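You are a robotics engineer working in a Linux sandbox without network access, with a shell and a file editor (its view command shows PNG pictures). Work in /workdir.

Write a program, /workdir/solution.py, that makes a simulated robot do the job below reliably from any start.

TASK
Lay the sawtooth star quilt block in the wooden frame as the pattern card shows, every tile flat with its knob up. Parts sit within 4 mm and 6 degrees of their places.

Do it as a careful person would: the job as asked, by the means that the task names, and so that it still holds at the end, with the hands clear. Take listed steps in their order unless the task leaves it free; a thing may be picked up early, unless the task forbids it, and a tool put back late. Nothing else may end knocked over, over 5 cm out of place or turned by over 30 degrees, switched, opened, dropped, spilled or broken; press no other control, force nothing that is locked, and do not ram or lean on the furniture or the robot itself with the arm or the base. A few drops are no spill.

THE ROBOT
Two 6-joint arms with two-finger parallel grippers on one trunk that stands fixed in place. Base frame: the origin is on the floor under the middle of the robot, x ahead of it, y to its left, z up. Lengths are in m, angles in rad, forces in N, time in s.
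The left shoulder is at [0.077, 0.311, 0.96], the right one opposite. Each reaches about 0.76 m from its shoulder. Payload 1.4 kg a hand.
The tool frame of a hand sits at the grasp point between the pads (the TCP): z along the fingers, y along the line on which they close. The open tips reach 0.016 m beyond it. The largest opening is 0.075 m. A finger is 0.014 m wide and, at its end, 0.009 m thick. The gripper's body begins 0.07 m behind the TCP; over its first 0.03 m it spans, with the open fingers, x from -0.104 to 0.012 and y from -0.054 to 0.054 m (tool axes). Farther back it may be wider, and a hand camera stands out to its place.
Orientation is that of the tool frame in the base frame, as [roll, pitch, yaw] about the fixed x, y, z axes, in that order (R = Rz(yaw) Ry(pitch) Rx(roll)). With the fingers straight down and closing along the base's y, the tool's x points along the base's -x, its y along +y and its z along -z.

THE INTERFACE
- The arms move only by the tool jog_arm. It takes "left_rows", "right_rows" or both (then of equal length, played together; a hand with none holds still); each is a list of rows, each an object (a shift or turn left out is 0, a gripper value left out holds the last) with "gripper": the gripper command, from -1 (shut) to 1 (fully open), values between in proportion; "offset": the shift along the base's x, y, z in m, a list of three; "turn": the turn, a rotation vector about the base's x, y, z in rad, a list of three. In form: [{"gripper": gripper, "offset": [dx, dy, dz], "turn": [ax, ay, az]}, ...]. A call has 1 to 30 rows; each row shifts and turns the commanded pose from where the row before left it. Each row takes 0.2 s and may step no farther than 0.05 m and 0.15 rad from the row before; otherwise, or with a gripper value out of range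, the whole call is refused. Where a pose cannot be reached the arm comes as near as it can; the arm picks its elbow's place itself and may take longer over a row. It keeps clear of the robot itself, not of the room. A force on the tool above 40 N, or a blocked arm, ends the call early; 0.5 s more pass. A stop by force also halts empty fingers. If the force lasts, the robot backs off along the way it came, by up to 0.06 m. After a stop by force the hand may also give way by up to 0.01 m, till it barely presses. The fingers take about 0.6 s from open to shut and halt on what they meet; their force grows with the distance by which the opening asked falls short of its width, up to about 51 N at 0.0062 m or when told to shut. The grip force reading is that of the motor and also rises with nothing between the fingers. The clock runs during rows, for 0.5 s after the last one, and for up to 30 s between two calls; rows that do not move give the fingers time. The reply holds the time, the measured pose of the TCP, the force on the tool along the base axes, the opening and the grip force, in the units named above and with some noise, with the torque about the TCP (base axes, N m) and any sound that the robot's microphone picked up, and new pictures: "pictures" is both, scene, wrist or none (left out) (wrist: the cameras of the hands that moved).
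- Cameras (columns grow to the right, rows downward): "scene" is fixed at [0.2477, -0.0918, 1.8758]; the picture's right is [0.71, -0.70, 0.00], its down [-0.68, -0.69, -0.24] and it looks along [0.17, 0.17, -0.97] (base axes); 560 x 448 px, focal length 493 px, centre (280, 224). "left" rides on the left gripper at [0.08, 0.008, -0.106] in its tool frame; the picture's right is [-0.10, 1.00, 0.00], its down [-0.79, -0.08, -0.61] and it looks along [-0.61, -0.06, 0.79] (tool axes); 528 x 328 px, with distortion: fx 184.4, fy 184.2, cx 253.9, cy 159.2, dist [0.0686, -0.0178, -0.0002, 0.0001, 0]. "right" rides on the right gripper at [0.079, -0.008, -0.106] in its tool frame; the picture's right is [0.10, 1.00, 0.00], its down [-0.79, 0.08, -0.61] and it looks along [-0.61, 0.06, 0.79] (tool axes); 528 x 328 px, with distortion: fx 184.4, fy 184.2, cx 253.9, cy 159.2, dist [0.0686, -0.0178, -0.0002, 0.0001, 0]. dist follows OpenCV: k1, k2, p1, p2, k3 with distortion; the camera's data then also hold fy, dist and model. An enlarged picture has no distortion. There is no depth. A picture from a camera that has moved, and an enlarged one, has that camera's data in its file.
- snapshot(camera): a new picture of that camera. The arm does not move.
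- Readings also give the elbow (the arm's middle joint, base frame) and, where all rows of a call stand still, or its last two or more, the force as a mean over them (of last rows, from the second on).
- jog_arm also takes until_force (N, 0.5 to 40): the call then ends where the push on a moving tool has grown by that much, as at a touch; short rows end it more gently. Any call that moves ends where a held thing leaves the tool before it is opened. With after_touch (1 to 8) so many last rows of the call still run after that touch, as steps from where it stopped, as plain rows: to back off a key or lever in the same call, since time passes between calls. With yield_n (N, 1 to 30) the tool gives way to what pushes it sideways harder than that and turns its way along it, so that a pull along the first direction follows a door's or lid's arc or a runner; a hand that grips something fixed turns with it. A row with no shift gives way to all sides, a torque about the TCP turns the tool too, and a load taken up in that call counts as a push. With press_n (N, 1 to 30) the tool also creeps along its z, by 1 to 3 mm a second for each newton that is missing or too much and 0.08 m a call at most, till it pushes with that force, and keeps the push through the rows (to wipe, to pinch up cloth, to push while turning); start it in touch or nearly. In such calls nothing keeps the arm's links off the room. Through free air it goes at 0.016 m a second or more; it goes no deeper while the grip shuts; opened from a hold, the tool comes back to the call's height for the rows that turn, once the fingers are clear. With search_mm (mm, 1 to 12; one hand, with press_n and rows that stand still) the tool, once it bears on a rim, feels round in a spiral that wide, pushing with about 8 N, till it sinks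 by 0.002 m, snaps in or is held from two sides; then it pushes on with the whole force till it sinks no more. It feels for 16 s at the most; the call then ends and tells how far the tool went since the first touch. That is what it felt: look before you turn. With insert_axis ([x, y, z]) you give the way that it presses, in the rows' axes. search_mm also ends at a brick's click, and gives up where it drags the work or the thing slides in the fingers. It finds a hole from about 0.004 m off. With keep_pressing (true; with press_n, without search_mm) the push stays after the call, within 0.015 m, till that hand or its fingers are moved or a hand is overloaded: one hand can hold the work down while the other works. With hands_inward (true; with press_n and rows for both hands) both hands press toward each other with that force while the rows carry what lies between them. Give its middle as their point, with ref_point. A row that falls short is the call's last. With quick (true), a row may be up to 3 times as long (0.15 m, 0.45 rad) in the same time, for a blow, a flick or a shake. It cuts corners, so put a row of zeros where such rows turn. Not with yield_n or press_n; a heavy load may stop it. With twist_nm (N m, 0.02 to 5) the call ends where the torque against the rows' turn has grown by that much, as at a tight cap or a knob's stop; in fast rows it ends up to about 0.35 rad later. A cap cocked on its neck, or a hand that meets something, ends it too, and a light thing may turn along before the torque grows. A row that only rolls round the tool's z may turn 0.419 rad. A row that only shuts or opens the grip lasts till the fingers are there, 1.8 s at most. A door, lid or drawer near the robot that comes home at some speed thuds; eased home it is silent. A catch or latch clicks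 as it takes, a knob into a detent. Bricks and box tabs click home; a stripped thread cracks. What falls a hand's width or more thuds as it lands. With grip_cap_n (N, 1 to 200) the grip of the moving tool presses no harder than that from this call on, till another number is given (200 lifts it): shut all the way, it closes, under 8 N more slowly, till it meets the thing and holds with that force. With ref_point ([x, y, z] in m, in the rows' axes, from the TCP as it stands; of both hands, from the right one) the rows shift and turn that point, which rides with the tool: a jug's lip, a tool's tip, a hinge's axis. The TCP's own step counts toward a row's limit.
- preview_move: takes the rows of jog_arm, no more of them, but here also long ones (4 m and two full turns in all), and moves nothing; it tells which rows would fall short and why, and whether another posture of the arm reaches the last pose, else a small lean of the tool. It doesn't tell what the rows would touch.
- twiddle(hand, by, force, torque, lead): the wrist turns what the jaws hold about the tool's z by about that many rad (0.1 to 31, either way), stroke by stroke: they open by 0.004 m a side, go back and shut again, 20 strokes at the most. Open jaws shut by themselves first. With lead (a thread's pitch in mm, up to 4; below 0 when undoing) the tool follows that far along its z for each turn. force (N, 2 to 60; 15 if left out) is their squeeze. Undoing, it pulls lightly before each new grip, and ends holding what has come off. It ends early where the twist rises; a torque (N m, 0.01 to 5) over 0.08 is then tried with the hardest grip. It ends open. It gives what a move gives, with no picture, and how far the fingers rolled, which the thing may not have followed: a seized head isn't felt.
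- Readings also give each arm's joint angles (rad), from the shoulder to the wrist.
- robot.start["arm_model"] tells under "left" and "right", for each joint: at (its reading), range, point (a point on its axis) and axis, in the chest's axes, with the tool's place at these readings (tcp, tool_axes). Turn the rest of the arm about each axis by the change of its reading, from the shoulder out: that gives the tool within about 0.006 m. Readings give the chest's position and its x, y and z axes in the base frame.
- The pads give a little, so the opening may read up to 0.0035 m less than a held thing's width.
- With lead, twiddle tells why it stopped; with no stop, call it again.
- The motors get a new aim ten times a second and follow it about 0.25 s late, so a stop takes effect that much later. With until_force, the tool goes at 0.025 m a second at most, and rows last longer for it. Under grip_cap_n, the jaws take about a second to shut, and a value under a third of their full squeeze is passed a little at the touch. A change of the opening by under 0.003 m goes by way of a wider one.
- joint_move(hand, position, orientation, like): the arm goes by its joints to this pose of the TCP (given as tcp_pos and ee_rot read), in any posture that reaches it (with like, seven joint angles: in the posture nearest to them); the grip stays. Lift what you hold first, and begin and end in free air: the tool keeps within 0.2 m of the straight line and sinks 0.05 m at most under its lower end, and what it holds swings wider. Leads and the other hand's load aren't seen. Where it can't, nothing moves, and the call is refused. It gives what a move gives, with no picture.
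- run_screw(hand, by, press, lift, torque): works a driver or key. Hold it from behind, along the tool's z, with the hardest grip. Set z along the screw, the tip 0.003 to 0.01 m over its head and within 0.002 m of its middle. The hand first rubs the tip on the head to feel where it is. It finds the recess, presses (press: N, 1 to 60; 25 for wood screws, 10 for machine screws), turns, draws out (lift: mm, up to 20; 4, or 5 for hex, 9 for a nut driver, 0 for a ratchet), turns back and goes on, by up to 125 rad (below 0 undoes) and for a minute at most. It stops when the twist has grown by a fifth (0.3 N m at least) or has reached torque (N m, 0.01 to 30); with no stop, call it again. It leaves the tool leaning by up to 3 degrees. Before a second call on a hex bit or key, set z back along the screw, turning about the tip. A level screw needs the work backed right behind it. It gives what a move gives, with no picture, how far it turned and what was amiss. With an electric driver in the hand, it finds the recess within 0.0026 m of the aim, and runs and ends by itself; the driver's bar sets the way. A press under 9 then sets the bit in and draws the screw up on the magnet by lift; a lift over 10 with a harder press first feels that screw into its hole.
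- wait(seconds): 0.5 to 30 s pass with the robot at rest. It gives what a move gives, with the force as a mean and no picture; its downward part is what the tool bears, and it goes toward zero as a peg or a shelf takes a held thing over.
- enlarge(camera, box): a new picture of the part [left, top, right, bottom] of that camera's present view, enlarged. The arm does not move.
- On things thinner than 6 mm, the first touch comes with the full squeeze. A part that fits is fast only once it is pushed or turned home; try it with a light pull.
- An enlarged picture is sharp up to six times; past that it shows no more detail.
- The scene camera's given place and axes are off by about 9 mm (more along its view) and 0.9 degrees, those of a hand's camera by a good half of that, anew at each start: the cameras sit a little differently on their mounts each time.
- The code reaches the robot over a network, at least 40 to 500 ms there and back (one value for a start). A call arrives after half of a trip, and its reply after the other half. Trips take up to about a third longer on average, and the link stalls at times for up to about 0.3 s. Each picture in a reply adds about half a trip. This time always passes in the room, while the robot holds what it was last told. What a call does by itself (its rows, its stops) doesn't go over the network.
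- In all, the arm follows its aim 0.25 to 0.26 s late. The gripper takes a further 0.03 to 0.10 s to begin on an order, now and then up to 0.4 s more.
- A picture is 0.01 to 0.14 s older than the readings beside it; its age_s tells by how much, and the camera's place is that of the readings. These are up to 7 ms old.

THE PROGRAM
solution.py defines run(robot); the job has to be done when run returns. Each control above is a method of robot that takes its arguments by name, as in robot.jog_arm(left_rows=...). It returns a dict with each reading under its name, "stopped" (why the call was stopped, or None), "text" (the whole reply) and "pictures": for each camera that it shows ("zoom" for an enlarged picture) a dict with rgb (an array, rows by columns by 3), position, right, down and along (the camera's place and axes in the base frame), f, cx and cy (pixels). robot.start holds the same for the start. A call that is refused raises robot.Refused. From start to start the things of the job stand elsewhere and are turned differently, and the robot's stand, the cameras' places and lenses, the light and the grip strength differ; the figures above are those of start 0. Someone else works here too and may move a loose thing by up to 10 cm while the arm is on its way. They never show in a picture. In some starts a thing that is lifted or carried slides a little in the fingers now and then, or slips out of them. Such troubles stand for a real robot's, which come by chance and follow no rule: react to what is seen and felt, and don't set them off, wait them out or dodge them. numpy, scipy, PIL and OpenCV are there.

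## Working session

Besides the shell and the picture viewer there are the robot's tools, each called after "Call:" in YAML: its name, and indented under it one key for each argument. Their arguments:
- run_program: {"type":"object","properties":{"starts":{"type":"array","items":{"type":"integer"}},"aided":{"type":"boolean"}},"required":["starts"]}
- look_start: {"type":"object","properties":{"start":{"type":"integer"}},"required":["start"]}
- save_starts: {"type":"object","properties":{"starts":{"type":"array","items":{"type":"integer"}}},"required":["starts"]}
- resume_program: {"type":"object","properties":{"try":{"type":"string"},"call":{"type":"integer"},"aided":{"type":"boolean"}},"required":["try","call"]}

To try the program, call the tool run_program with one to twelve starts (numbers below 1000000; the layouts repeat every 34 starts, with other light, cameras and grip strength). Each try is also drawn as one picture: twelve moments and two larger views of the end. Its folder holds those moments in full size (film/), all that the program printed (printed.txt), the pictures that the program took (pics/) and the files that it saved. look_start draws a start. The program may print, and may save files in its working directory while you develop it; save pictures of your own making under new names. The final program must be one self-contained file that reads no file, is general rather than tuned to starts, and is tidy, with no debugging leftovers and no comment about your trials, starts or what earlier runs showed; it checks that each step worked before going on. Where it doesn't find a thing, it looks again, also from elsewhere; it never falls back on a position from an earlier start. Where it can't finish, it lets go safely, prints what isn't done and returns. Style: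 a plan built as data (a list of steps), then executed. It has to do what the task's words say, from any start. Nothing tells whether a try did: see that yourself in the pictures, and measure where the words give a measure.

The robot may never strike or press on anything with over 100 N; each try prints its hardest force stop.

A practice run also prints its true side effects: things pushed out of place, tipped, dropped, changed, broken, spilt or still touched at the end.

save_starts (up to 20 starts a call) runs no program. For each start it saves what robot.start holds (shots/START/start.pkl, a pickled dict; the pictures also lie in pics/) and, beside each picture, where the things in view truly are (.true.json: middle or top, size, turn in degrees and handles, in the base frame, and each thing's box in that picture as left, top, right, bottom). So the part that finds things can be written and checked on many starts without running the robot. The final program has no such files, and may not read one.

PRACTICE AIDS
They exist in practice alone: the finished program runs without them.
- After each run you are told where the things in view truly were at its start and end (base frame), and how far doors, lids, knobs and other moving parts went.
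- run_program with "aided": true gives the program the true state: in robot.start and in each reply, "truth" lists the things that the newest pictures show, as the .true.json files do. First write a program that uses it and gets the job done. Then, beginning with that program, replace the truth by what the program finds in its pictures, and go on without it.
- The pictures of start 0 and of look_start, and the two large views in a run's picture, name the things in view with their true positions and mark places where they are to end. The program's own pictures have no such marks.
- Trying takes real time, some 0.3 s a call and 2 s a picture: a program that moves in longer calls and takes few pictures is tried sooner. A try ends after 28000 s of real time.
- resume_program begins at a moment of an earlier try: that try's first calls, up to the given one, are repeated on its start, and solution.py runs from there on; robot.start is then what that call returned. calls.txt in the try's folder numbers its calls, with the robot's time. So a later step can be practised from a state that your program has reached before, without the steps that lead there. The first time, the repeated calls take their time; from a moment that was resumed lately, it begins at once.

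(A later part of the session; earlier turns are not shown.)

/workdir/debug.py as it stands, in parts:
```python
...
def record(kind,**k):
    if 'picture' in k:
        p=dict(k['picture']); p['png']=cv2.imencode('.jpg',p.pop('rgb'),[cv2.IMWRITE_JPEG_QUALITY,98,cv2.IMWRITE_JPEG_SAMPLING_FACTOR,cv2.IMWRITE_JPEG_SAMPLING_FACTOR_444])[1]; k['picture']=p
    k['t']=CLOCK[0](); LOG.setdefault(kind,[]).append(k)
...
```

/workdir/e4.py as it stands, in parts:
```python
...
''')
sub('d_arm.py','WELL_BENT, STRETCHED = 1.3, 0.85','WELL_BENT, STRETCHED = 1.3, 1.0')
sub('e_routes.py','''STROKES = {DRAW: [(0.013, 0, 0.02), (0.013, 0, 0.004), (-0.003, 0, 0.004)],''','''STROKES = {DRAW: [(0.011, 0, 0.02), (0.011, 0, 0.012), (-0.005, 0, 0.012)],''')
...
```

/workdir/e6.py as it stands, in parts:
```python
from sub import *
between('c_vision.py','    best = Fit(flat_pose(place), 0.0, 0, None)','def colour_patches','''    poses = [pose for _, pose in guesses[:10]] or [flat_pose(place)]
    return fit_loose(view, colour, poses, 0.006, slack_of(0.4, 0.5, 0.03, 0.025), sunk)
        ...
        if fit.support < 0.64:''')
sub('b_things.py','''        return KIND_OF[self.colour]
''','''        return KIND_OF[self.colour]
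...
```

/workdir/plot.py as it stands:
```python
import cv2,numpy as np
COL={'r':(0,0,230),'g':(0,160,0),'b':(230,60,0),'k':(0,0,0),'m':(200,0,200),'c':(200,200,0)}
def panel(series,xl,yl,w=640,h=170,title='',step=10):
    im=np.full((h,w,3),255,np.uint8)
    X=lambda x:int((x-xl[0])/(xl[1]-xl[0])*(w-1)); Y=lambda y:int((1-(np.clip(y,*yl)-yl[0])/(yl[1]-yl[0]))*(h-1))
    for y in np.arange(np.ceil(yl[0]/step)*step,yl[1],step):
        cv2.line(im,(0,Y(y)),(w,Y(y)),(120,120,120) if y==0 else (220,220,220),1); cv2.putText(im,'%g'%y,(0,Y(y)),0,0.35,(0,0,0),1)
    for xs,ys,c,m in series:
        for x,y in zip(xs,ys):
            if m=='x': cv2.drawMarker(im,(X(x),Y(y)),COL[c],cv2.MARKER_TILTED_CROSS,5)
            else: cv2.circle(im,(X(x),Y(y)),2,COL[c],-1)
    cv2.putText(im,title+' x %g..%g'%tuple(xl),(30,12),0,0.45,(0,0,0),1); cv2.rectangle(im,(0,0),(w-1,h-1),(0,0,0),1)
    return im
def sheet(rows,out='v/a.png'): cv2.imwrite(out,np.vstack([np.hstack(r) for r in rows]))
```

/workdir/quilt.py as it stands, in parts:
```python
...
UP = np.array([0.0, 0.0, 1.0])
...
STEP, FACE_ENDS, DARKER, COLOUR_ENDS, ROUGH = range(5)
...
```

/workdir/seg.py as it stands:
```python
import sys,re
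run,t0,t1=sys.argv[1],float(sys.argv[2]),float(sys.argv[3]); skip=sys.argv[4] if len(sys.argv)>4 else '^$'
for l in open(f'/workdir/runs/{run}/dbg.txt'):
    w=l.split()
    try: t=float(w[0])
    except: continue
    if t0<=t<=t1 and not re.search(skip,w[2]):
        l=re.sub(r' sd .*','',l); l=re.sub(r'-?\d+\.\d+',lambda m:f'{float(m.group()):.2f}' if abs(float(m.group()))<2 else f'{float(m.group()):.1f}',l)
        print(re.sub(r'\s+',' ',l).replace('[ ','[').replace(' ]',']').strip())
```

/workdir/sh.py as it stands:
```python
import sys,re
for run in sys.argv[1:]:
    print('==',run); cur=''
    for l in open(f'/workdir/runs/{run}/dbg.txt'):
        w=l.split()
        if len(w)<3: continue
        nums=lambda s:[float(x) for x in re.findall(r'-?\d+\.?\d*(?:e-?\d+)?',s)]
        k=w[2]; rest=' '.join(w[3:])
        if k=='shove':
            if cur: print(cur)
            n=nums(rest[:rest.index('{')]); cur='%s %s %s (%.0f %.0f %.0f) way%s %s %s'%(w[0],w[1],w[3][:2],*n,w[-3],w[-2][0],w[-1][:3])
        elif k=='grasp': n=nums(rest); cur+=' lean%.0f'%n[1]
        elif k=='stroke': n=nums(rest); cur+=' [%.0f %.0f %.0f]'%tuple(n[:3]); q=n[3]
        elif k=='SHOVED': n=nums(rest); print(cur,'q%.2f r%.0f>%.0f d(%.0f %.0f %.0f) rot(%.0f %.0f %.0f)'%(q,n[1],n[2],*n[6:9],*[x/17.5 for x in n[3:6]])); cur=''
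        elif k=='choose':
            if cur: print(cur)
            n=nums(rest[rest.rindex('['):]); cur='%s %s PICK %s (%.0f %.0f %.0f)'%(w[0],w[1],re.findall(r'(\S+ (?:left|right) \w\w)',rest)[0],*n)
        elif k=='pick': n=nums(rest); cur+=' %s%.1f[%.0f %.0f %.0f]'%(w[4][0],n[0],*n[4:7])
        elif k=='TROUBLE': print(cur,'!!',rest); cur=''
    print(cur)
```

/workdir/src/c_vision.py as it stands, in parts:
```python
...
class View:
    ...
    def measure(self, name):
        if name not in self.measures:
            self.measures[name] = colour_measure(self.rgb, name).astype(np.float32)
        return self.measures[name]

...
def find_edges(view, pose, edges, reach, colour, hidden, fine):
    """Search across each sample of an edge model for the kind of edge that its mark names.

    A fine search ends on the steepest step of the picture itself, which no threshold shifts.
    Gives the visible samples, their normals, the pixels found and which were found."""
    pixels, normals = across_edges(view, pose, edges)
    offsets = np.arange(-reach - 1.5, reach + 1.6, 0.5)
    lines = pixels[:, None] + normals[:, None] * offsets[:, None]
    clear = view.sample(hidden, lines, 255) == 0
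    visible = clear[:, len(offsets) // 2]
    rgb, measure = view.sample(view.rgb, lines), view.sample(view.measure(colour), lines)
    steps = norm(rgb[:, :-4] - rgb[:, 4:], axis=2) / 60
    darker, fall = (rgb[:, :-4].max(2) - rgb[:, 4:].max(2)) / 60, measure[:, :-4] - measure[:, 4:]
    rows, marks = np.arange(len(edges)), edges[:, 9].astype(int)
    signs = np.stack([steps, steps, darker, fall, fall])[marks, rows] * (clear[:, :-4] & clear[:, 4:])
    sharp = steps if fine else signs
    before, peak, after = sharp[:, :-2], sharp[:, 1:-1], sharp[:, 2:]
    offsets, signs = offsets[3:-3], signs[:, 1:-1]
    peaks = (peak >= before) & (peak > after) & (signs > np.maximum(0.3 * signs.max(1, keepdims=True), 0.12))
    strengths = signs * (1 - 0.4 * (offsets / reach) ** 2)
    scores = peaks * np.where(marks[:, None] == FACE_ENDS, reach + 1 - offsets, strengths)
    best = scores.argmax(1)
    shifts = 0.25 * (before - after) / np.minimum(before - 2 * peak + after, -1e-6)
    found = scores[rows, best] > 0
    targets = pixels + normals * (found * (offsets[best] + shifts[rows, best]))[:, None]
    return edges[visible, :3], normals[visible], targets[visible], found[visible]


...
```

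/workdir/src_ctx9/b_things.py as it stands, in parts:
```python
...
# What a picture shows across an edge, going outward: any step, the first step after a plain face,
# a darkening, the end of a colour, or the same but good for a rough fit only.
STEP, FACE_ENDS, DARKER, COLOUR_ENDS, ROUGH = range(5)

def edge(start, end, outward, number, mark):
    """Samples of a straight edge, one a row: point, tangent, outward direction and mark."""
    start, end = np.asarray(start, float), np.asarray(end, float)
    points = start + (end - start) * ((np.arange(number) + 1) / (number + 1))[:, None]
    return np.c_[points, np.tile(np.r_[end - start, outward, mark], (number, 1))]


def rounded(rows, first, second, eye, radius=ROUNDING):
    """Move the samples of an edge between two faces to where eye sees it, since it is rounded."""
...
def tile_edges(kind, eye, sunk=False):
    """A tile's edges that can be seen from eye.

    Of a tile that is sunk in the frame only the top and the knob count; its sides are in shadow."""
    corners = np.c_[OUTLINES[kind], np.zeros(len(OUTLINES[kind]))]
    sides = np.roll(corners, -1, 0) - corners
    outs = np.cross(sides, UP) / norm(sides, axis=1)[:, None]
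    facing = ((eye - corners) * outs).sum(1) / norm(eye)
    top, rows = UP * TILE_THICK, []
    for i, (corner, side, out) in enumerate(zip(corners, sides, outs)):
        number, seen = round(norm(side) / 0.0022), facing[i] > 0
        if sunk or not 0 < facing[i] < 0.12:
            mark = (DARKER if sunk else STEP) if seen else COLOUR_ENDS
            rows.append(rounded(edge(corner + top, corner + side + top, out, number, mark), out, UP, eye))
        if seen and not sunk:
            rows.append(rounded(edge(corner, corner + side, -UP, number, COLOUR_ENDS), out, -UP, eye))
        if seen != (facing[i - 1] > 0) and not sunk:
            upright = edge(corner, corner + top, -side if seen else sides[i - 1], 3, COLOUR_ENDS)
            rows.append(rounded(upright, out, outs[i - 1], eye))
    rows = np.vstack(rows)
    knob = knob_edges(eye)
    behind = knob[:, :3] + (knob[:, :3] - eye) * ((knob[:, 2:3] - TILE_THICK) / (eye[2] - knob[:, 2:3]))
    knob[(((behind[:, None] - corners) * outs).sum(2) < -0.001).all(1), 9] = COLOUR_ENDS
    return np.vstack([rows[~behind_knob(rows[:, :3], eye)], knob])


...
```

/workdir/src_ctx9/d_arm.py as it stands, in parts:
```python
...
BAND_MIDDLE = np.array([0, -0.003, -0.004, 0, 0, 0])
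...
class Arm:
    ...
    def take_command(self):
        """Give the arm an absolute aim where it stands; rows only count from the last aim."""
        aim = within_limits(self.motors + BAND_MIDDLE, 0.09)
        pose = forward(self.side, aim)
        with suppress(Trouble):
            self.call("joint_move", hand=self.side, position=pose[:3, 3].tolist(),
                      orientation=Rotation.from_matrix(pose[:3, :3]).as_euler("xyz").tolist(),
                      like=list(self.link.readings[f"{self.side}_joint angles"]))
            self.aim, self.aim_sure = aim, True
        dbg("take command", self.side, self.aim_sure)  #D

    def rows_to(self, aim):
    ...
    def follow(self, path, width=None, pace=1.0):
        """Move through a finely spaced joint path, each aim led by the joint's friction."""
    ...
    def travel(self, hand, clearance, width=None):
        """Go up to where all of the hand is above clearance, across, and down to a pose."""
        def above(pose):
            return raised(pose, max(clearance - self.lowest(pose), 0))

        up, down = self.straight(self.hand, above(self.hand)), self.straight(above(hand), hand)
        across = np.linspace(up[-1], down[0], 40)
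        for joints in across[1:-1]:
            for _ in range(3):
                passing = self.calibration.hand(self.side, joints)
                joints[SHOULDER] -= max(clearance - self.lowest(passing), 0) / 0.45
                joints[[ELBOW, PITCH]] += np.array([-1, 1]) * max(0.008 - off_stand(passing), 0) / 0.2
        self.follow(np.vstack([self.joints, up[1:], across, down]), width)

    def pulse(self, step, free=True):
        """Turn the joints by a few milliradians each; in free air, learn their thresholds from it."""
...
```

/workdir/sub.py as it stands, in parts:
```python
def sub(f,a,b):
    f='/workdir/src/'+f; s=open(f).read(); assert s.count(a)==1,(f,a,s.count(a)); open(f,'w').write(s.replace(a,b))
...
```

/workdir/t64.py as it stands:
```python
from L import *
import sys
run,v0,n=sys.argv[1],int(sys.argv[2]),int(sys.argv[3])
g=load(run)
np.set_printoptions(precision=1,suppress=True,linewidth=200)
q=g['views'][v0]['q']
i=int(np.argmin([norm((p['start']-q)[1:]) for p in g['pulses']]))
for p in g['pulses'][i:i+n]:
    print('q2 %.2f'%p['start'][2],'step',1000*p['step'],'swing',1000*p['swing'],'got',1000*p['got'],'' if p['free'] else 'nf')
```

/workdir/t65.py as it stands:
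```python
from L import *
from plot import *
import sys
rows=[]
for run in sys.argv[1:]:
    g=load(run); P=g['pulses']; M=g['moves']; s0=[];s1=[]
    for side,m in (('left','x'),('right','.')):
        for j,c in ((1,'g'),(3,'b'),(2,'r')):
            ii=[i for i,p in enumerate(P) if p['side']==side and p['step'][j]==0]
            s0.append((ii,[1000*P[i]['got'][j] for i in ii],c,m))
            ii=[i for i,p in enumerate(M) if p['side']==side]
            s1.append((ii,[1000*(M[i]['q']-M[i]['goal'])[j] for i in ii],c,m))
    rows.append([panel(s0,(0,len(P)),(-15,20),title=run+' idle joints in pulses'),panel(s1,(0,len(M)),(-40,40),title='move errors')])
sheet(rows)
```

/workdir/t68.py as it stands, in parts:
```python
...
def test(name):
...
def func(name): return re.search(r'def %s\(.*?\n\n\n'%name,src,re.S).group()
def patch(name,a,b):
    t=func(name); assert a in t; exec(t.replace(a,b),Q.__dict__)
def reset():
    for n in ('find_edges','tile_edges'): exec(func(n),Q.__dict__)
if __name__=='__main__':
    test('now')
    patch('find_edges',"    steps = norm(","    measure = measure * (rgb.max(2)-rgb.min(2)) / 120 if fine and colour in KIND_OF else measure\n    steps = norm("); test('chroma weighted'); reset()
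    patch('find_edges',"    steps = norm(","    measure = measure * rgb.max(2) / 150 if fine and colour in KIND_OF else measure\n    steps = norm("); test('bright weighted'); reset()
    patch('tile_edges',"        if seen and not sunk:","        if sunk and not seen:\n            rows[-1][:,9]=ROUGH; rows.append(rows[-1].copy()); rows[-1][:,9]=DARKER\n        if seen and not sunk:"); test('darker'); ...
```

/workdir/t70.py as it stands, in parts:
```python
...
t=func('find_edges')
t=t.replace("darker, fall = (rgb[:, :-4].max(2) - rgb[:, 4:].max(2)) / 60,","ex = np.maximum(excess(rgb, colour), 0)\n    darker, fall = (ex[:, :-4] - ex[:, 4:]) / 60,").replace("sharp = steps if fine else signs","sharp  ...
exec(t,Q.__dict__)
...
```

```bash
cd /workdir && cat > t71.py <<'E'
from t68 import *
def excess(rgb,name):
    r,g,b=np.moveaxis(rgb,-1,0)
    if name=='blue': return np.minimum(b-r,2*(b-g))
    if name=='green': return np.minimum(g-r,g-b)
    if name=='red': return r-g-abs(g-b)
    return g-b-np.maximum(r-g,2*(g-r))
Q.excess=excess
patch('tile_edges',"        if seen and not sunk:","        if sunk and not seen:\n            rows[-1][:,9]=ROUGH; rows.append(rows[-1].copy()); rows[-1][:,9]=DARKER\n        if seen and not sunk:")
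for expr in ('np.maximum(excess(rgb, colour), 0)+rgb.max(2)','np.maximum(excess(rgb, colour), 0)+0.5*rgb.max(2)','rgb.max(2)*(1+measure)','2*rgb.max(2)-rgb.min(2)'):
  for own in (0,1):
    t=func('find_edges')
    t=t.replace("darker, fall = (rgb[:, :-4].max(2) - rgb[:, 4:].max(2)) / 60,","ex = %s\n    darker, fall = (ex[:, :-4] - ex[:, 4:]) / 90,"%expr)
    if own: t=t.replace("sharp = steps if fine else signs","sharp = np.where((marks == DARKER)[:, None], signs, steps) if fine else signs")
    exec(t,Q.__dict__); test(expr+' own%d'%own)
E
OMP_NUM_THREADS=1 python3 t71.py
```

```text
np.maximum(excess(rgb, colour), 0)+rgb.max(2) own0
  green  sup 0.84 min 0.76 | tilt 5 max 11 | z -0.0 sd 0.4 max 1.0 min -0.9
  red    sup 0.62 min 0.48 | tilt 22 max 42 | z 0.2 sd 0.9 max 1.6 min -1.7
  yellow sup 0.72 min 0.57 | tilt 14 max 25 | z 0.4 sd 0.7 max 1.7 min -0.8
  blue   sup 0.83 min 0.65 | tilt 7 max 18 | z 0.5 sd 0.3 max 1.0 min -0.2
np.maximum(excess(rgb, colour), 0)+rgb.max(2) own1
  green  sup 0.83 min 0.76 | tilt 8 max 14 | z 0.2 sd 0.5 max 1.1 min -0.5
  red    sup 0.85 min 0.78 | tilt 25 max 45 | z -1.0 sd 1.1 max 0.6 min -3.1
  yellow sup 0.79 min 0.69 | tilt 20 max 45 | z 0.5 sd 0.6 max 1.7 min -0.5
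  blue   sup 0.87 min 0.82 | tilt 10 max 27 | z 0.3 sd 0.6 max 1.4 min -0.6
np.maximum(excess(rgb, colour), 0)+0.5*rgb.max(2) own0
  green  sup 0.83 min 0.76 | tilt 5 max 11 | z -0.0 sd 0.4 max 1.0 min -0.9
  red    sup 0.62 min 0.49 | tilt 21 max 47 | z 0.3 sd 1.0 max 1.8 min -1.6
  yellow sup 0.72 min 0.59 | tilt 16 max 46 | z 0.5 sd 0.8 max 1.8 min -0.8
  blue   sup 0.83 min 0.64 | tilt 7 max 18 | z 0.5 sd 0.3 max 1.0 min -0.2
np.maximum(excess(rgb, colour), 0)+0.5*rgb.max(2) own1
  green  sup 0.83 min 0.75 | tilt 9 max 16 | z 0.3 sd 0.5 max 1.3 min -0.4
  red    sup 0.86 min 0.80 | tilt 21 max 37 | z -0.7 sd 1.1 max 0.7 min -2.6
  yellow sup 0.77 min 0.67 | tilt 27 max 46 | z 1.1 sd 0.7 max 3.5 min -0.2
  blue   sup 0.86 min 0.81 | tilt 11 max 25 | z 0.5 sd 0.6 max 1.6 min -0.4
rgb.max(2)*(1+measure) own0
  green  sup 0.83 min 0.76 | tilt 5 max 11 | z -0.0 sd 0.5 max 1.0 min -0.9
  red    sup 0.62 min 0.48 | tilt 22 max 47 | z 0.2 sd 0.9 max 1.6 min -1.5
  yellow sup 0.73 min 0.63 | tilt 22 max 49 | z 1.0 sd 1.2 max 2.7 min -0.9
  blue   sup 0.83 min 0.65 | tilt 7 max 18 | z 0.5 sd 0.3 max 1.0 min -0.2
rgb.max(2)*(1+measure) own1
  green  sup 0.83 min 0.71 | tilt 9 max 19 | z 0.7 sd 0.6 max 1.8 min -0.0
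  red    sup 0.85 min 0.79 | tilt 21 max 48 | z -0.7 sd 1.1 max 1.2 min -2.8
  yellow sup 0.77 min 0.68 | tilt 12 max 30 | z 1.5 sd 0.6 max 2.6 min 0.5
  blue   sup 0.86 min 0.81 | tilt 10 max 25 | z 0.7 sd 0.6 max 1.9 min -0.3
2*rgb.max(2)-rgb.min(2) own0
  green  sup 0.83 min 0.76 | tilt 5 max 11 | z -0.0 sd 0.5 max 1.0 min -0.9
  red    sup 0.62 min 0.47 | tilt 22 max 42 | z 0.2 sd 0.9 max 1.6 min -1.6
  yellow sup 0.72 min 0.56 | tilt 13 max 25 | z 0.5 sd 0.7 max 2.1 min -0.7
  blue   sup 0.83 min 0.65 | tilt 7 max 18 | z 0.5 sd 0.3 max 1.0 min -0.2
2*rgb.max(2)-rgb.min(2) own1
  green  sup 0.83 min 0.75 | tilt 8 max 14 | z 0.0 sd 0.4 max 0.9 min -0.6
  red    sup 0.83 min 0.74 | tilt 26 max 43 | z -1.0 sd 1.1 max 0.9 min -3.1
  yellow sup 0.79 min 0.69 | tilt 15 max 31 | z 0.0 sd 0.7 max 1.4 min -1.5
  blue   sup 0.87 min 0.83 | tilt 12 max 28 | z 0.0 sd 0.6 max 1.1 min -0.9
```

```bash
cd /workdir && python3 - <<'E'
from sub import *
sub('b_things.py','''# a darkening, the end of a colour, or the same but good for a rough fit only.
STEP, FACE_ENDS, DARKER, COLOUR_ENDS, ROUGH = range(5)''','''# a colour that fades to darker or paler, the end of a colour, or the same but good for a rough fit only.
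STEP, FACE_ENDS, FADES, COLOUR_ENDS, ROUGH = range(5)''')
sub('b_things.py','''        if sunk or not 0 < facing[i] < 0.12:
            mark = (DARKER if sunk else STEP) if seen else COLOUR_ENDS
            rows.append(rounded(edge(corner + top, corner + side + top, out, number, mark), out, UP, eye))
''','''        if sunk:
            marks = [FADES] if seen else [FADES, ROUGH]
        else:
            marks = [STEP] if facing[i] > 0.12 else [] if seen else [COLOUR_ENDS]
        rows += [rounded(edge(corner + top, corner + side + top, out, number, mark), out, UP, eye) for mark in marks]
''')
sub('c_vision.py','''    darker, fall = (rgb[:, :-4].max(2) - rgb[:, 4:].max(2)) / 60, measure[:, :-4] - measure[:, 4:]
''','''    vivid = (2 * rgb.max(2) - rgb.min(2)) / 90
    fading, fall = vivid[:, :-4] - vivid[:, 4:], measure[:, :-4] - measure[:, 4:]
''')
sub('c_vision.py','np.stack([steps, steps, darker, fall, fall])','np.stack([steps, steps, fading, fall, fall])')
sub('c_vision.py','sharp = steps if fine else signs','sharp = np.where(marks[:, None] == FADES, signs, steps) if fine else signs')
sub('d_arm.py','''        self.follow(np.vstack([self.joints, up[1:], across, down]), width)
''','''        self.follow(np.vstack([self.joints, up[1:], across, down]), width)
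        self.take_command()
''')
sub('d_arm.py','''"""Give the arm an absolute aim where it stands; rows only count from the last aim."""''','''"""Give the arm an absolute aim where it stands; rows only count from the last aim, and so drift."""''')
sub('d_arm.py','''        dbg("take command", self.side, self.aim_sure)  #D
''','''        record("commands", side=self.side, aim=aim, moved=self.motors + BAND_MIDDLE - aim, ok=self.aim is aim)  #D
''')
E
python3 build.py; OMP_NUM_THREADS=1 python3 -c "
from t68 import *
test('new')"; python3 seg.py 024_start12 1370 1400 frame | cut -c1-130; python3 seg.py 024_start31 1045 1066 frame | cut -c1-130;  python3 seg.py 024_start31 115 135 frame | cut -c1-130
```

```text
new
  green  sup 0.83 min 0.75 | tilt 8 max 14 | z 0.0 sd 0.4 max 0.9 min -0.6
  red    sup 0.83 min 0.74 | tilt 26 max 43 | z -1.0 sd 1.1 max 0.9 min -3.1
  yellow sup 0.79 min 0.69 | tilt 15 max 31 | z 0.0 sd 0.7 max 1.4 min -1.5
  blue   sup 0.87 min 0.83 | tilt 12 max 28 | z 0.0 sd 0.6 max 1.1 min -0.9
1371.4 v282 tile blue 0.66 122 [2.6 -4.9 -3.7 -1.47 -1.11 0.68]
1371.4 v282 pick error False 4.6 [6.0 2.7 1.64] [-4.2 1.85 -6.6]
1378.2 v283 tile blue 0.75 184 [-2.6 4.6 0.52 1.03 -1.02 0.24]
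1378.2 v283 pick error False 8.9 [-1.60 26.7 -3.8] [-8.5 0.30 -12.6]
1384.6 v284 tile blue 0.73 184 [4.1 4.9 7.6 -0.15 0.10 0.24]
1384.6 v284 pick error False 4.7 [2.4 -4.0 0.66] [-4.3 0.45 -6.7]
1390.9 v285 tile blue 0.74 184 [-3.0 -2.7 -4.5 -0.38 0.46 -0.10]
1390.9 v285 pick error False 7.9 [-1.45 -16.3 -6.1] [-7.0 1.07 -11.3]
1390.9 v285 unsqueezed [1.15 0. -0.94 -0. 1.05 -0.]
1393.2 v285 width 0.00
1396.8 v285 TROUBLE the fingers missed the knob of a blue tile
1396.8 v285 choose blue [-0. -71.4] 4.7 left blue [652.7 115.2 738.5]
1045.4 v237 held 0.82 154 [0.09 -0. 0.20 0.11 0.05 -0.05] 0.01
1045.4 v237 insert h 4.5 4.2 off [-1.93 4.9 4.5 -0.04 -0.37 0.] room 0.87
1047.6 v238 sunk [-5.6 -5.4 -5.7]
1047.6 v238 release [1.75 -4.2 -5.3 -0.52 0.31 3.4]
1051.4 v239 judge blue 0.64 115 [17.8 -72.5 17.3 0.18 0.50 0.44]
1051.4 v239 laid 0.51 [-2.9 0.59 0.26]
1051.4 v239 choose blue [0. 71.4] 3.1 right blue [540.0 -437.9 747.6]
1055.7 v240 tile blue 0.84 164 [1.62 9.4 6.7 -2.8 4.3 -0.70]
1055.7 v240 grasp right 3.1 12.0 [-0.26 1.01 1.12 0.78 0.03 -0.18]
1057.8 v241 tile blue 0.81 155 [1.75 -5.9 -4.6 0.45 -1.82 -0.06]
1057.8 v241 pick error False 2.8 [6.1 18.3 -6.6] [-3.9 2.2 -3.0]
1059.8 v242 tile blue 0.78 151 [-4.1 -0.51 -0.50 -0.21 -0.54 0.88]
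1059.8 v242 pick error False 1.09 [3.1 15.5 -7.3] [-1.43 1.52 1.09]
1059.8 v242 unsqueezed [-2.9 -0. 0.67 -0. 1.58 -0.]
1063.4 v242 TROUBLE the blue tile has left the fingers
115.3 v31 stroke off [4.6 0.34 10.9] 1.09
116.9 v31 stroke off [10.4 3.4 15.6] 1.21
118.9 v32 tile red 0.79 141 [5.9 -272.4 41.6 5.2 2.7 0.76]
118.9 v32 SHOVED r 0 680.5 675.1 [5.9 -272.4 41.6 -5.4 -0.78 0.76]
118.9 v32 choose None None 9.9 right red [700.7 -87.4 753.0]
124.2 v33 tile red 0.73 110 [-1.70 2.3 0.25 -0.62 -0.64 -2.9]
124.2 v33 grasp right 10.0 44.0 [0.32 1.33 0.65 0.36 0.06 -0.07]
126.3 v34 tile red 0.65 110 [2.1 -5.2 2.7 0.29 -0.29 -0.07]
126.3 v34 pick error True 1.12 [-2.2 4.7 7.9] [-0.98 0.20 -3.0]
126.3 v34 unsqueezed [1.57 0. -1.53 -0. 0.14 -0.]
130.0 v34 destination False [432.2 77.2 748.8] [0.87 0.76 1.78 -0.17 -0.23 0.25]
133.6 v34 TROUBLE the red tile has left the fingers
```

```bash
cd /workdir && python3 seg.py 024_start12 1355 1372 frame | cut -c1-130; python3 t64.py 024_start12 282 10 | sed 's/  */ /g;s/\[ /[/g';  python3 seg.py 024_start12 1396 1430 frame | cut -c1-130
```

```text
1356.7 v280 judge blue 0.80 111 [5.7 -3.3 -7.0 -0.11 0.33 1.]
1356.7 v280 laid 0.80 [-6.8 0.05 0.74]
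1356.7 v280 choose blue [-0. -71.4] 4.6 left blue [653.6 113.7 737.2]
1368.7 v281 tile blue 0.81 185 [5.8 -10.2 10.9 0.09 3.1 0.24]
1368.7 v281 grasp left 4.3 40.0 [-0.33 1.14 1.04 0.25 0.13 -0.13]
1371.4 v282 tile blue 0.66 122 [2.6 -4.9 -3.7 -1.47 -1.11 0.68]
1371.4 v282 pick error False 4.6 [6.0 2.7 1.64] [-4.2 1.85 -6.6]
q2 1.02 step [0. 0. 20.2 -7.3 5.2 0. ] swing [0. 0. 68.4 -49.4 53.8 0. ] got [-1.5 -0. -0.4 -3.5 8.6 -0.6] 
q2 1.02 step [0. 0. 21. -4.4 -1.7 0. ] swing [0. 0. 73.9 -46.3 -30.9 0. ] got [-3.1 0.2 3.1 -1.1 1.1 0.4] 
q2 1.02 step [0. 0. 17.7 -3.6 -2.8 0. ] swing [0. 0. 71.5 -48.2 -37.9 0. ] got [-0.1 -0.2 -18.2 1. -0.3 0.5] 
q2 1.00 step [0. 15.4 0. 23.9 -5.2 -2.8] swing [0. 45.6 0. 85.3 -48.4 -27.1] got [-0.6 6.5 -0.2 24.9 -2.1 -2.6] 
q2 1.00 step [0. 9. 0. 0. -2.8 -1.6] swing [0. 43.8 0. 0. -45.6 -24.9] got [0.3 14.7 -27.5 3.4 -1.4 -3.9] 
q2 0.98 step [0. 0. 13.1 10.6 0. 0. ] swing [0. 0. 66.2 50.8 0. 0. ] got [1.2 -0.1 -10.8 25.2 0.6 -0.1] 
q2 0.97 step [0. 0. 20.2 -7. 0. 0. ] swing [0. 0. 80.4 -60.8 0. 0. ] got [0.7 0.7 -24.2 6.2 -0.1 0.3] 
q2 0.94 step [0. 0. 26. -4.1 0. 0. ] swing [0. 0. 92. -53.5 0. 0. ] got [-0.5 -1.9 -0.6 -2.6 0. 0.3] 
q2 0.94 step [0. 16. 0. 26. 0. -1.7] swing [0. 47.5 0. 89.3 0. -22.8] got [-1.3 14.7 -26.3 43.4 1.4 -2.5] 
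q2 1.67 step [2.4 0. 6.5 0. 2.4 1.2] swing [19.4 0. 52.9 0. 41.9 27.6] got [3.1 -1.3 1.1 0.5 4.4 0.9] nf
1396.8 v285 TROUBLE the fingers missed the knob of a blue tile
1396.8 v285 choose blue [-0. -71.4] 4.7 left blue [652.7 115.2 738.5]
1400.3 v286 tile blue 0.77 153 [-1.58 -1.46 -14.8 -1.66 -3.8 -1.07]
1400.3 v286 grasp left 4.7 40.0 [-0.27 1.18 0.96 0.35 -0.25 0.34]
1403.0 v287 tile blue 0.68 144 [-0.38 0.49 6.0 1.23 1.90 0.05]
1403.0 v287 pick error True 1.33 [-2.0 1.95 -2.0] [-1.02 -0.81 -3.6]
1403.0 v287 unsqueezed [1.52 0. -1.28 -0. -0.85 -0.]
1407.4 v287 destination False [407.4 -93.7 760.8] [-0.82 0.74 1.68 0.02 -0.12 0.16]
1417.5 v288 set down [4.6 2.1 4.7 0.75 1.46 3.5]
1421.1 v289 tile blue 0.75 155 [-8.7 -10.5 -8.2 0.55 -0.70 1.38]
1421.1 v289 plate 0.73 155 [7.0 9.0 -1.16 -0.17 0.29 0.12]
1421.1 v289 choose blue [-0. -71.4] 0.34 right blue [409.5 -92.2 762.1]
```

```bash
cd /workdir && cp quilt.py solution.py
```

```text
(no output)
```

Call:
run_program:
  starts: [13,14,17,20,24,26]

```text
start 13: the program ran to its end; ended at 1811 s after 1135 calls; force stops 1, the hardest at 40 N; side effects: none; picture: runs/025_start13/film.png
truly, at the start (base frame, m): quilt block frame middle [0.52, -0.09, 0.755], turned -90.0 degrees; square tile middle [0.372, 0.064, 0.758], turned -103.0 degrees; square tile middle [0.54, -0.454, 0.756], turned -51.0 degrees; square tile middle [0.547, 0.14, 0.76], turned -50.0 degrees; square tile middle [0.689, -0.201, 0.76], turned 165.0 degrees; large triangle tile middle [0.72, -0.014, 0.756], turned 94.0 degrees; large triangle tile middle [0.622, -0.387, 0.76], turned -79.0 degrees; large triangle tile middle [0.38, 0.28, 0.755], turned 51.0 degrees; large triangle tile middle [0.766, -0.283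, 0.752], turned -108.0 degrees; small triangle tile middle [0.742, 0.141, 0.752], turned -87.0 degrees; small triangle tile middle [0.51, -0.262, 0.76], turned 10.0 degrees; small triangle tile middle [0.529, 0.067, 0.76], turned -61.0 degrees; small triangle tile middle [0.516, -0.344, 0.76], turned -92.0 degrees; small triangle tile middle [0.419, -0.267, 0.76], turned 93.0 degrees; small triangle tile middle [0.684, -0.108, 0.76], turned -86.0 degrees; small triangle tile middle [0.453, -0.422, 0.76], turned 22.0 degrees
truly, at the end (base frame, m): quilt block frame middle [0.52, -0.09, 0.755], turned -90.0 degrees; square tile middle [0.588, -0.022, 0.766], turned 180.0 degrees; square tile middle [0.452, -0.022, 0.766], turned 0.0 degrees; square tile middle [0.588, -0.158, 0.766], turned -90.0 degrees; square tile middle [0.452, -0.158, 0.766], turned 180.0 degrees; large triangle tile middle [0.52, -0.158, 0.766], turned 0.0 degrees; large triangle tile middle [0.588, -0.09, 0.766], turned 90.0 degrees; large triangle tile middle [0.519, -0.022, 0.766], turned 180.0 degrees; large triangle tile middle [0.452, -0.091, 0.766], turned -90.0 degrees; small triangle tile middle [0.496, -0.156, 0.766], turned 0.0 degrees; small triangle tile middle [0.586, -0.114, 0.766], turned 90.0 degrees; small triangle tile middle [0.452, -0.067, 0.766], turned -90.0 degrees; small triangle tile middle [0.543, -0.022, 0.766], turned 180.0 degrees; small triangle tile middle [0.496, -0.023, 0.766], turned -180.0 degrees; small triangle tile middle [0.452, -0.114, 0.766], turned -91.0 degrees; small triangle tile middle [0.587, -0.066, 0.766], turned 89.0 degrees
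Trying again: the right arm was stopped: stopped in row 5 (right hand): the force on the tool passed its limit at 40 N (the readings are from after the stop); the commanded pose is now the measured one.
The block is laid.

start 14: the program ran to its end; ended at 1519 s after 858 calls; force stops 0; side effects: none; picture: runs/025_start14/film.png
truly, at the start (base frame, m): quilt block frame middle [0.418, -0.091, 0.755], turned -2.0 degrees; square tile middle [0.689, 0.123, 0.752], turned -147.0 degrees; square tile middle [0.602, -0.234, 0.76], turned -1.0 degrees; square tile middle [0.567, 0.193, 0.76], turned -116.0 degrees; square tile middle [0.629, -0.101, 0.76], turned -18.0 degrees; large triangle tile middle [0.648, 0.283, 0.752], turned -34.0 degrees; large triangle tile middle [0.497, -0.344, 0.76], turned 7.0 degrees; large triangle tile middle [0.408, 0.279, 0.754], turned 36.0 degrees; large triangle tile middle [0.374, -0.442, 0.758], turned -94.0 degrees; small triangle tile middle [0.542, 0.295, 0.752], turned 131.0 degrees; small triangle tile middle [0.447, -0.264, 0.76], turned 9.0 degrees; small triangle tile middle [0.449, 0.151, 0.76], turned -170.0 degrees; small triangle tile middle [0.455, -0.458, 0.751], turned -51.0 degrees; small triangle tile middle [0.539, -0.267, 0.76], turned 107.0 degrees; small triangle tile middle [0.657, -0.004, 0.755], turned 108.0 degrees; small triangle tile middle [0.684, -0.233, 0.752], turned -144.0 degrees
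truly, at the end (base frame, m): quilt block frame middle [0.418, -0.091, 0.755], turned -2.0 degrees; square tile middle [0.484, -0.161, 0.766], turned 178.0 degrees; square tile middle [0.352, -0.021, 0.766], turned -2.0 degrees; square tile middle [0.488, -0.025, 0.766], turned 178.0 degrees; square tile middle [0.348, -0.157, 0.766], turned -2.0 degrees; large triangle tile middle [0.416, -0.159, 0.766], turned -1.0 degrees; large triangle tile middle [0.486, -0.093, 0.766], turned 88.0 degrees; large triangle tile middle [0.351, -0.089, 0.766], turned -92.0 degrees; large triangle tile middle [0.421, -0.023, 0.766], turned 178.0 degrees; small triangle tile middle [0.393, -0.159, 0.766], turned -1.0 degrees; small triangle tile middle [0.484, -0.117, 0.766], turned 89.0 degrees; small triangle tile middle [0.352, -0.065, 0.766], turned -92.0 degrees; small triangle tile middle [0.444, -0.025, 0.766], turned 178.0 degrees; small triangle tile middle [0.486, -0.069, 0.766], turned 87.0 degrees; small triangle tile middle [0.44, -0.159, 0.766], turned -3.0 degrees; small triangle tile middle [0.351, -0.113, 0.766], turned -91.0 degrees
The block is laid.

start 17: the program ran to its end; ended at 1087 s after 842 calls; force stops 0; side effects: none; picture: runs/025_start17/film.png
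truly, at the start (base frame, m): quilt block frame middle [0.368, -0.043, 0.755], turned -95.0 degrees; square tile middle [0.299, 0.221, 0.757], turned -159.0 degrees; square tile middle [0.622, -0.228, 0.757], turned -134.0 degrees; square tile middle [0.373, 0.228, 0.752], turned 79.0 degrees; square tile middle [0.594, -0.45, 0.76], turned 33.0 degrees; large triangle tile middle [0.623, 0.054, 0.752], turned 70.0 degrees; large triangle tile middle [0.261, -0.411, 0.755], turned 135.0 degrees; large triangle tile middle [0.442, 0.139, 0.76], turned -41.0 degrees; large triangle tile middle [0.398, -0.517, 0.752], turned 175.0 degrees; small triangle tile middle [0.287, 0.14, 0.76], turned -92.0 degrees; small triangle tile middle [0.41, -0.312, 0.76], turned 10.0 degrees; small triangle tile middle [0.527, 0.244, 0.752], turned 94.0 degrees; small triangle tile middle [0.455, -0.433, 0.76], turned 97.0 degrees; small triangle tile middle [0.457, -0.204, 0.76], turned 147.0 degrees; small triangle tile middle [0.57, -0.064, 0.76], turned -65.0 degrees; small triangle tile middle [0.624, -0.13, 0.752], turned 180.0 degrees
truly, at the end (base frame, m): quilt block frame middle [0.368, -0.043, 0.755], turned -95.0 degrees; square tile middle [0.306, 0.031, 0.766], turned 85.0 degrees; square tile middle [0.431, -0.117, 0.766], turned -95.0 degrees; square tile middle [0.442, 0.019, 0.766], turned -5.0 degrees; square tile middle [0.295, -0.105, 0.766], turned 85.0 degrees; large triangle tile middle [0.363, -0.109, 0.766], turned -5.0 degrees; large triangle tile middle [0.302, -0.036, 0.766], turned -95.0 degrees; large triangle tile middle [0.436, -0.048, 0.766], turned 85.0 degrees; large triangle tile middle [0.374, 0.025, 0.766], turned 175.0 degrees; small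 triangle tile middle [0.304, -0.014, 0.766], turned -95.0 degrees; small triangle tile middle [0.434, -0.071, 0.766], turned 85.0 degrees; small triangle tile middle [0.339, -0.108, 0.766], turned -5.0 degrees; small triangle tile middle [0.398, 0.022, 0.766], turned 175.0 degrees; small triangle tile middle [0.438, -0.025, 0.766], turned 85.0 degrees; small triangle tile middle [0.299, -0.061, 0.766], turned -96.0 degrees; small triangle tile middle [0.387, -0.112, 0.766], turned -6.0 degrees
Trying again: a green tile is not where it was.
The block is laid.

start 20: the program ran to its end; ended at 1078 s after 817 calls; force stops 0; side effects: none; picture: runs/025_start20/film.png
truly, at the start (base frame, m): quilt block frame middle [0.47, -0.19, 0.755], turned -90.0 degrees; square tile middle [0.321, 0.083, 0.758], turned 37.0 degrees; square tile middle [0.678, -0.191, 0.756], turned -51.0 degrees; square tile middle [0.534, 0.084, 0.76], turned 145.0 degrees; square tile middle [0.685, -0.349, 0.752], turned 174.0 degrees; large triangle tile middle [0.344, 0.163, 0.758], turned 168.0 degrees; large triangle tile middle [0.345, -0.548, 0.758], turned 80.0 degrees; large triangle tile middle [0.675, 0.072, 0.752], turned -87.0 degrees; large triangle tile middle [0.64, -0.486, 0.76], turned 71.0 degrees; small triangle tile middle [0.606, 0.158, 0.76], turned 173.0 degrees; small triangle tile middle [0.558, -0.513, 0.76], turned 87.0 degrees; small triangle tile middle [0.593, 0.009, 0.76], turned 44.0 degrees; small triangle tile middle [0.494, -0.446, 0.76], turned -139.0 degrees; small triangle tile middle [0.364, -0.348, 0.76], turned -80.0 degrees; small triangle tile middle [0.505, -0.018, 0.76], turned 83.0 degrees; small triangle tile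 middle [0.464, -0.521, 0.76], turned 97.0 degrees
truly, at the end (base frame, m): quilt block frame middle [0.47, -0.19, 0.755], turned -90.0 degrees; square tile middle [0.538, -0.122, 0.766], turned 0.0 degrees; square tile middle [0.538, -0.258, 0.766], turned -90.0 degrees; square tile middle [0.401, -0.122, 0.766], turned 180.0 degrees; square tile middle [0.401, -0.257, 0.766], turned 180.0 degrees; large triangle tile middle [0.469, -0.122, 0.766], turned -180.0 degrees; large triangle tile middle [0.537, -0.19, 0.766], turned 90.0 degrees; large triangle tile middle [0.47, -0.257, 0.766], turned 0.0 degrees; large triangle tile middle [0.401, -0.191, 0.766], turned -90.0 degrees; small triangle tile middle [0.445, -0.257, 0.766], turned 0.0 degrees; small triangle tile middle [0.494, -0.123, 0.766], turned -180.0 degrees; small triangle tile middle [0.403, -0.166, 0.766], turned -91.0 degrees; small triangle tile middle [0.536, -0.214, 0.766], turned 90.0 degrees; small triangle tile middle [0.445, -0.123, 0.766], turned 180.0 degrees; small triangle tile middle [0.402, -0.213, 0.766], turned -91.0 degrees; small triangle tile middle [0.537, -0.167, 0.766], turned 89.0 degrees
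Trying again: the red tile has slid in the fingers.
The block is laid.

start 24: the program ran to its end; ended at 1151 s after 899 calls; force stops 0; side effects: none; picture: runs/025_start24/film.png
truly, at the start (base frame, m): quilt block frame middle [0.47, -0.14, 0.755], turned -90.0 degrees; square tile middle [0.44, 0.104, 0.76], turned 85.0 degrees; square tile middle [0.477, -0.429, 0.76], turned 69.0 degrees; square tile middle [0.336, 0.24, 0.752], turned 110.0 degrees; square tile middle [0.647, -0.128, 0.76], turned -81.0 degrees; large triangle tile middle [0.424, 0.195, 0.76], turned 0.0 degrees; large triangle tile middle [0.379, -0.415, 0.76], turned -96.0 degrees; large triangle tile middle [0.554, 0.107, 0.76], turned 32.0 degrees; large triangle tile middle [0.501, -0.315, 0.76], turned 114.0 degrees; small triangle tile middle [0.37, 0.013, 0.76], turned -118.0 degrees; small triangle tile middle [0.689, -0.221, 0.752], turned 8.0 degrees; small triangle tile middle [0.711, 0.077, 0.752], turned -95.0 degrees; small triangle tile middle [0.679, -0.457, 0.751], turned 48.0 degrees; small triangle tile middle [0.691, -0.286, 0.752], turned -9.0 degrees; small triangle tile middle [0.655, 0.172, 0.759], turned -90.0 degrees; small triangle tile middle [0.328, -0.312, 0.76], turned -66.0 degrees
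truly, at the end (base frame, m): quilt block frame middle [0.47, -0.14, 0.755], turned -90.0 degrees; square tile middle [0.402, -0.072, 0.766], turned 90.0 degrees; square tile middle [0.538, -0.072, 0.766], turned 90.0 degrees; square tile middle [0.402, -0.208, 0.766], turned 90.0 degrees; square tile middle [0.538, -0.208, 0.766], turned -90.0 degrees; large triangle tile middle [0.402, -0.14, 0.766], turned -90.0 degrees; large triangle tile middle [0.469, -0.072, 0.766], turned -180.0 degrees; large triangle tile middle [0.471, -0.208, 0.766], turned 0.0 degrees; large triangle tile middle [0.538, -0.139, 0.766], turned 90.0 degrees; small triangle tile middle [0.537, -0.163, 0.766], turned 90.0 degrees; small triangle tile middle [0.403, -0.116, 0.766], turned -90.0 degrees; small triangle tile middle [0.447, -0.207, 0.766], turned 0.0 degrees; small triangle tile middle [0.494, -0.073, 0.766], turned 180.0 degrees; small triangle tile middle [0.493, -0.207, 0.766], turned -1.0 degrees; small triangle tile middle [0.402, -0.163, 0.766], turned -89.0 degrees; small triangle tile middle [0.537, -0.116, 0.766], turned 89.0 degrees
Trying again: the yellow tile has slid in the fingers.
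Trying again: a yellow tile is not where it was.
The block is laid.

start 26: the program ran to its end; ended at 1274 s after 907 calls; force stops 0; side effects: none; picture: runs/025_start26/film.png
truly, at the start (base frame, m): quilt block frame middle [0.52, -0.09, 0.755], turned -90.0 degrees; square tile middle [0.371, -0.138, 0.758], turned 82.0 degrees; square tile middle [0.774, -0.264, 0.752], turned 87.0 degrees; square tile middle [0.557, 0.247, 0.76], turned 134.0 degrees; square tile middle [0.547, -0.285, 0.76], turned 5.0 degrees; large triangle tile middle [0.54, 0.095, 0.76], turned 164.0 degrees; large triangle tile middle [0.381, -0.418, 0.761], turned -63.0 degrees; large triangle tile middle [0.735, 0.051, 0.752], turned 130.0 degrees; large triangle tile middle [0.651, -0.365, 0.76], turned 94.0 degrees; small triangle tile middle [0.353, 0.172, 0.751], turned -151.0 degrees; small triangle tile middle [0.751, -0.12, 0.752], turned 110.0 degrees; small triangle tile middle [0.668, -0.155, 0.76], turned 162.0 degrees; small triangle tile middle [0.739, -0.425, 0.752], turned 6.0 degrees; small triangle tile middle [0.536, -0.449, 0.757], turned -22.0 degrees; small triangle tile middle [0.369, 0.013, 0.758], turned -173.0 degrees; small triangle tile middle [0.474, -0.285, 0.76], turned 72.0 degrees
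truly, at the end (base frame, m): quilt block frame middle [0.52, -0.09, 0.755], turned -90.0 degrees; square tile middle [0.452, -0.022, 0.766], turned 0.0 degrees; square tile middle [0.588, -0.158, 0.766], turned 90.0 degrees; square tile middle [0.452, -0.158, 0.766], turned 90.0 degrees; square tile middle [0.588, -0.022, 0.766], turned 0.0 degrees; large triangle tile middle [0.452, -0.09, 0.766], turned -90.0 degrees; large triangle tile middle [0.587, -0.09, 0.766], turned 90.0 degrees; large triangle tile middle [0.735, 0.051, 0.752], turned 130.0 degrees; large triangle tile middle [0.52, -0.022, 0.766], turned 180.0 degrees; small triangle tile middle [0.587, -0.113, 0.766], turned 90.0 degrees; small triangle tile middle [0.544, -0.023, 0.766], turned 179.0 degrees; small triangle tile middle [0.452, -0.066, 0.766], turned -89.0 degrees; small triangle tile middle [0.496, -0.156, 0.766], turned 0.0 degrees; small triangle tile middle [0.452, -0.113, 0.766], turned -91.0 degrees; small triangle tile middle [0.496, -0.023, 0.766], turned 180.0 degrees; small triangle tile middle [0.587, -0.066, 0.766], turned 89.0 degrees
Trying again: the right arm cannot get at the yellow tile.
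Trying again: no hand can get at a tile for a blue place.
Trying again: no hand can get at a tile for a blue place.
Not laid: blue large.
```

```bash
cd /workdir; python3 t65.py 025_start{13,14,17,20,24,26}; python3 sh.py 025_start13 | head -32 | cut -c1-190; grep STOP runs/025_start13/dbg.txt | cut -c1-300
```

```text
== 025_start13
117.5 v32 PICK 11.265 right re (687 -104 748) lean44 T1.9[-2 1 -5] T0.3[0 0 -1]
147.6 v36 bl (762 -284 740) way0 r 2.1 lean56 [2 0 6] [4 1 12] [9 1 14] q1.04 r704>692 d(-12 -2 1) rot(-0 -0 -1)
163.2 v38 bl (752 -284 742) way0 r 2.1 lean48 [1 1 3] [5 1 11] [9 2 13] q0.97 r692>679 d(-13 1 2) rot(0 -0 -1)
175.4 v40 bl (739 -284 743) way0 r 1.8 lean51 [-0 -0 3] [6 -1 12] [10 1 15] q1.18 r678>668 d(-10 1 1) rot(0 -0 8)
193.9 v42 ye (747 153 738) way0 l 2.9 lean56 [-1 -1 3] [5 -1 14] [8 1 16] q0.91 r708>696 d(-12 1 2) rot(-0 -0 0)
219.4 v44 ye (741 156 742) way0 l 2.3 lean55 [1 -1 5] [5 -1 14] [10 1 17] q1.00 r696>688 d(-7 2 2) rot(-0 -0 -1)
231.2 v46 ye (734 158 742) way0 l 2.0 lean55 [1 -1 4] [4 0 14] [14 -3 23] q1.07 r688>689 d(1 -1 1) rot(0 0 -2)
243.1 v48 ye (734 158 741) way1 l 2.2 lean53 [2 -1 5] [2 0 4] [3 -2 2] q1.08 r688>691 d(9 36 1) rot(-1 0 0)
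256.4 v50 ye (743 197 742) way0 l 2.1 lean55 [0 -2 3] [5 -1 13] [9 1 15] q1.06 r690>680 d(-10 3 1) rot(0 -0 0)
268.8 v52 ye (732 200 741) way0 l 1.8 lean53 [2 -2 5] [5 -1 13] [14 -3 22] q1.11 r680>680 d(-0 -2 2) rot(-0 -0 -6)
281.6 v54 ye (732 198 742) way1 l 1.9 lean51 [1 0 4] [2 -1 5] [4 -1 2] q1.08 r679>681 d(6 38 2) rot(-1 -0 3)
293.7 v56 ye (738 237 742) way0 l 1.8 lean54 [1 -1 3] [5 -1 12] [9 1 14] q1.10 r681>670 d(-11 2 0) rot(-2 0 -3)
306.2 v58 ye (728 240 742) way0 l 1.5 lean54 [1 -1 5] [5 -1 12] [9 1 15] q1.20 r669>661 d(-8 5 -0) rot(-1 -0 -12)
317.9 v60 ye (719 246 742) way0 l 1.4 lean50 [-0 -1 3] [4 0 13] [13 -2 18] q1.22 r661>660 d(-0 1 1) rot(0 0 -5)
329.5 v62 bl (721 -10 741) way0 r 4.1 lean70 [-1 1 1] [4 1 13] [10 -1 18] q0.92 r722>716 d(-5 -4 2) rot(-0 2 -2)
352.4 v64 bl (717 -17 748) way0 r 3.2 lean68 [1 0 5] [5 0 12] [11 -1 18] q0.91 r716>710 d(-5 -2 2) rot(0 3 0)
370.4 v66 bl (713 -20 748) way0 r 2.9 lean70 [2 1 5] [4 0 13] [11 0 20] q0.96 r710>710 d(-0 -1 2) rot(0 0 1)
381.9 v68 bl (713 -21 748) way-1 r 3.2 lean69 [1 2 5] [1 1 2] [5 4 3] q0.97 r709>705 d(10 -33 -0) rot(0 -4 -4)
394.1 v70 bl (722 -57 747) way0 r 2.6 lean65 [1 1 6] [4 0 13] [10 -0 17] q0.98 r705>698 d(-7 -2 2) rot(0 3 -0)
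405.5 v72 bl (715 -60 747) way0 r 2.3 lean65 [2 1 6] [5 0 12] [12 -0 18] q0.98 r697>693 d(-3 -3 2) rot(0 2 2)
416.9 v74 bl (711 -63 748) way0 r 2.0 lean67 [2 2 4] [5 1 12] [13 3 19] q1.03 r693>692 d(-1 -1 1) rot(0 1 4)
428.4 v76 bl (710 -64 748) way-1 r 2.3 lean68 [2 1 5] [3 6 3] !! the right arm was stopped: stopped in row 5 (right hand): the force on the tool passed its limit at 40 N (the readings are fr
438.5 v77 bl (711 -67 747) way-1 r 2.3 lean61 [2 -1 5] [3 -0 4] [4 5 5] q1.02 r691>690 d(9 -32 0) rot(-0 -3 -4)
455.0 v80 bl (725 -116 746) way0 r 2.0 lean61 [1 1 4] [5 1 13] [12 -1 17] q1.05 r690>681 d(-9 -2 2) rot(1 4 -2)
467.1 v82 bl (716 -118 747) way0 r 1.7 lean64 [3 1 6] [5 -0 13] [14 1 19] q1.13 r681>677 d(-4 -2 2) rot(0 2 4)
478.9 v84 bl (713 -121 748) way-1 r 1.7 lean64 [1 2 5] [2 0 2] [2 1 0] q1.16 r676>686 d(17 -29 -4) rot(-2 -17 -1)
490.9 v86 bl (730 -153 742) way0 r 2.0 lean51 [2 0 6] [5 -1 13] [14 -1 22] q1.11 r685>684 d(-2 2 1) rot(0 -0 -1)
503.2 v88 PICK 11.787 right gr (689 -197 743) lean40 T1.5[0 -3 -4] T1.6[-4 1 -3] T0.8[2 -0 0]
539.8 v93 bl (727 -151 742) way-1 r 2.1 lean48 [0 -0 3] [0 1 0] [2 0 2] q1.11 r683>683 d(7 -39 1) rot(-0 -0 5)
553.8 v95 bl (734 -188 742) way0 r 1.8 lean48 [0 1 2] [5 1 11] [11 -1 18] q1.08 r682>677 d(-5 -1 1) rot(0 -0 -1)
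566.1 v97 bl (728 -190 742) way0 r 1.6 lean48 [2 1 5] [4 0 11] [15 -1 21] q1.12 r676>677 d(1 0 1) rot(0 -0 -2)
 438.5 v77 STOP right stopped in row 5 (right hand): the force on the tool passed its limit at 40 N (the readings are from after the stop); the commanded pose is now the measured one [] [ 0.42  1.27  1.02 -0.08 -0.05 -1.5 ]
```

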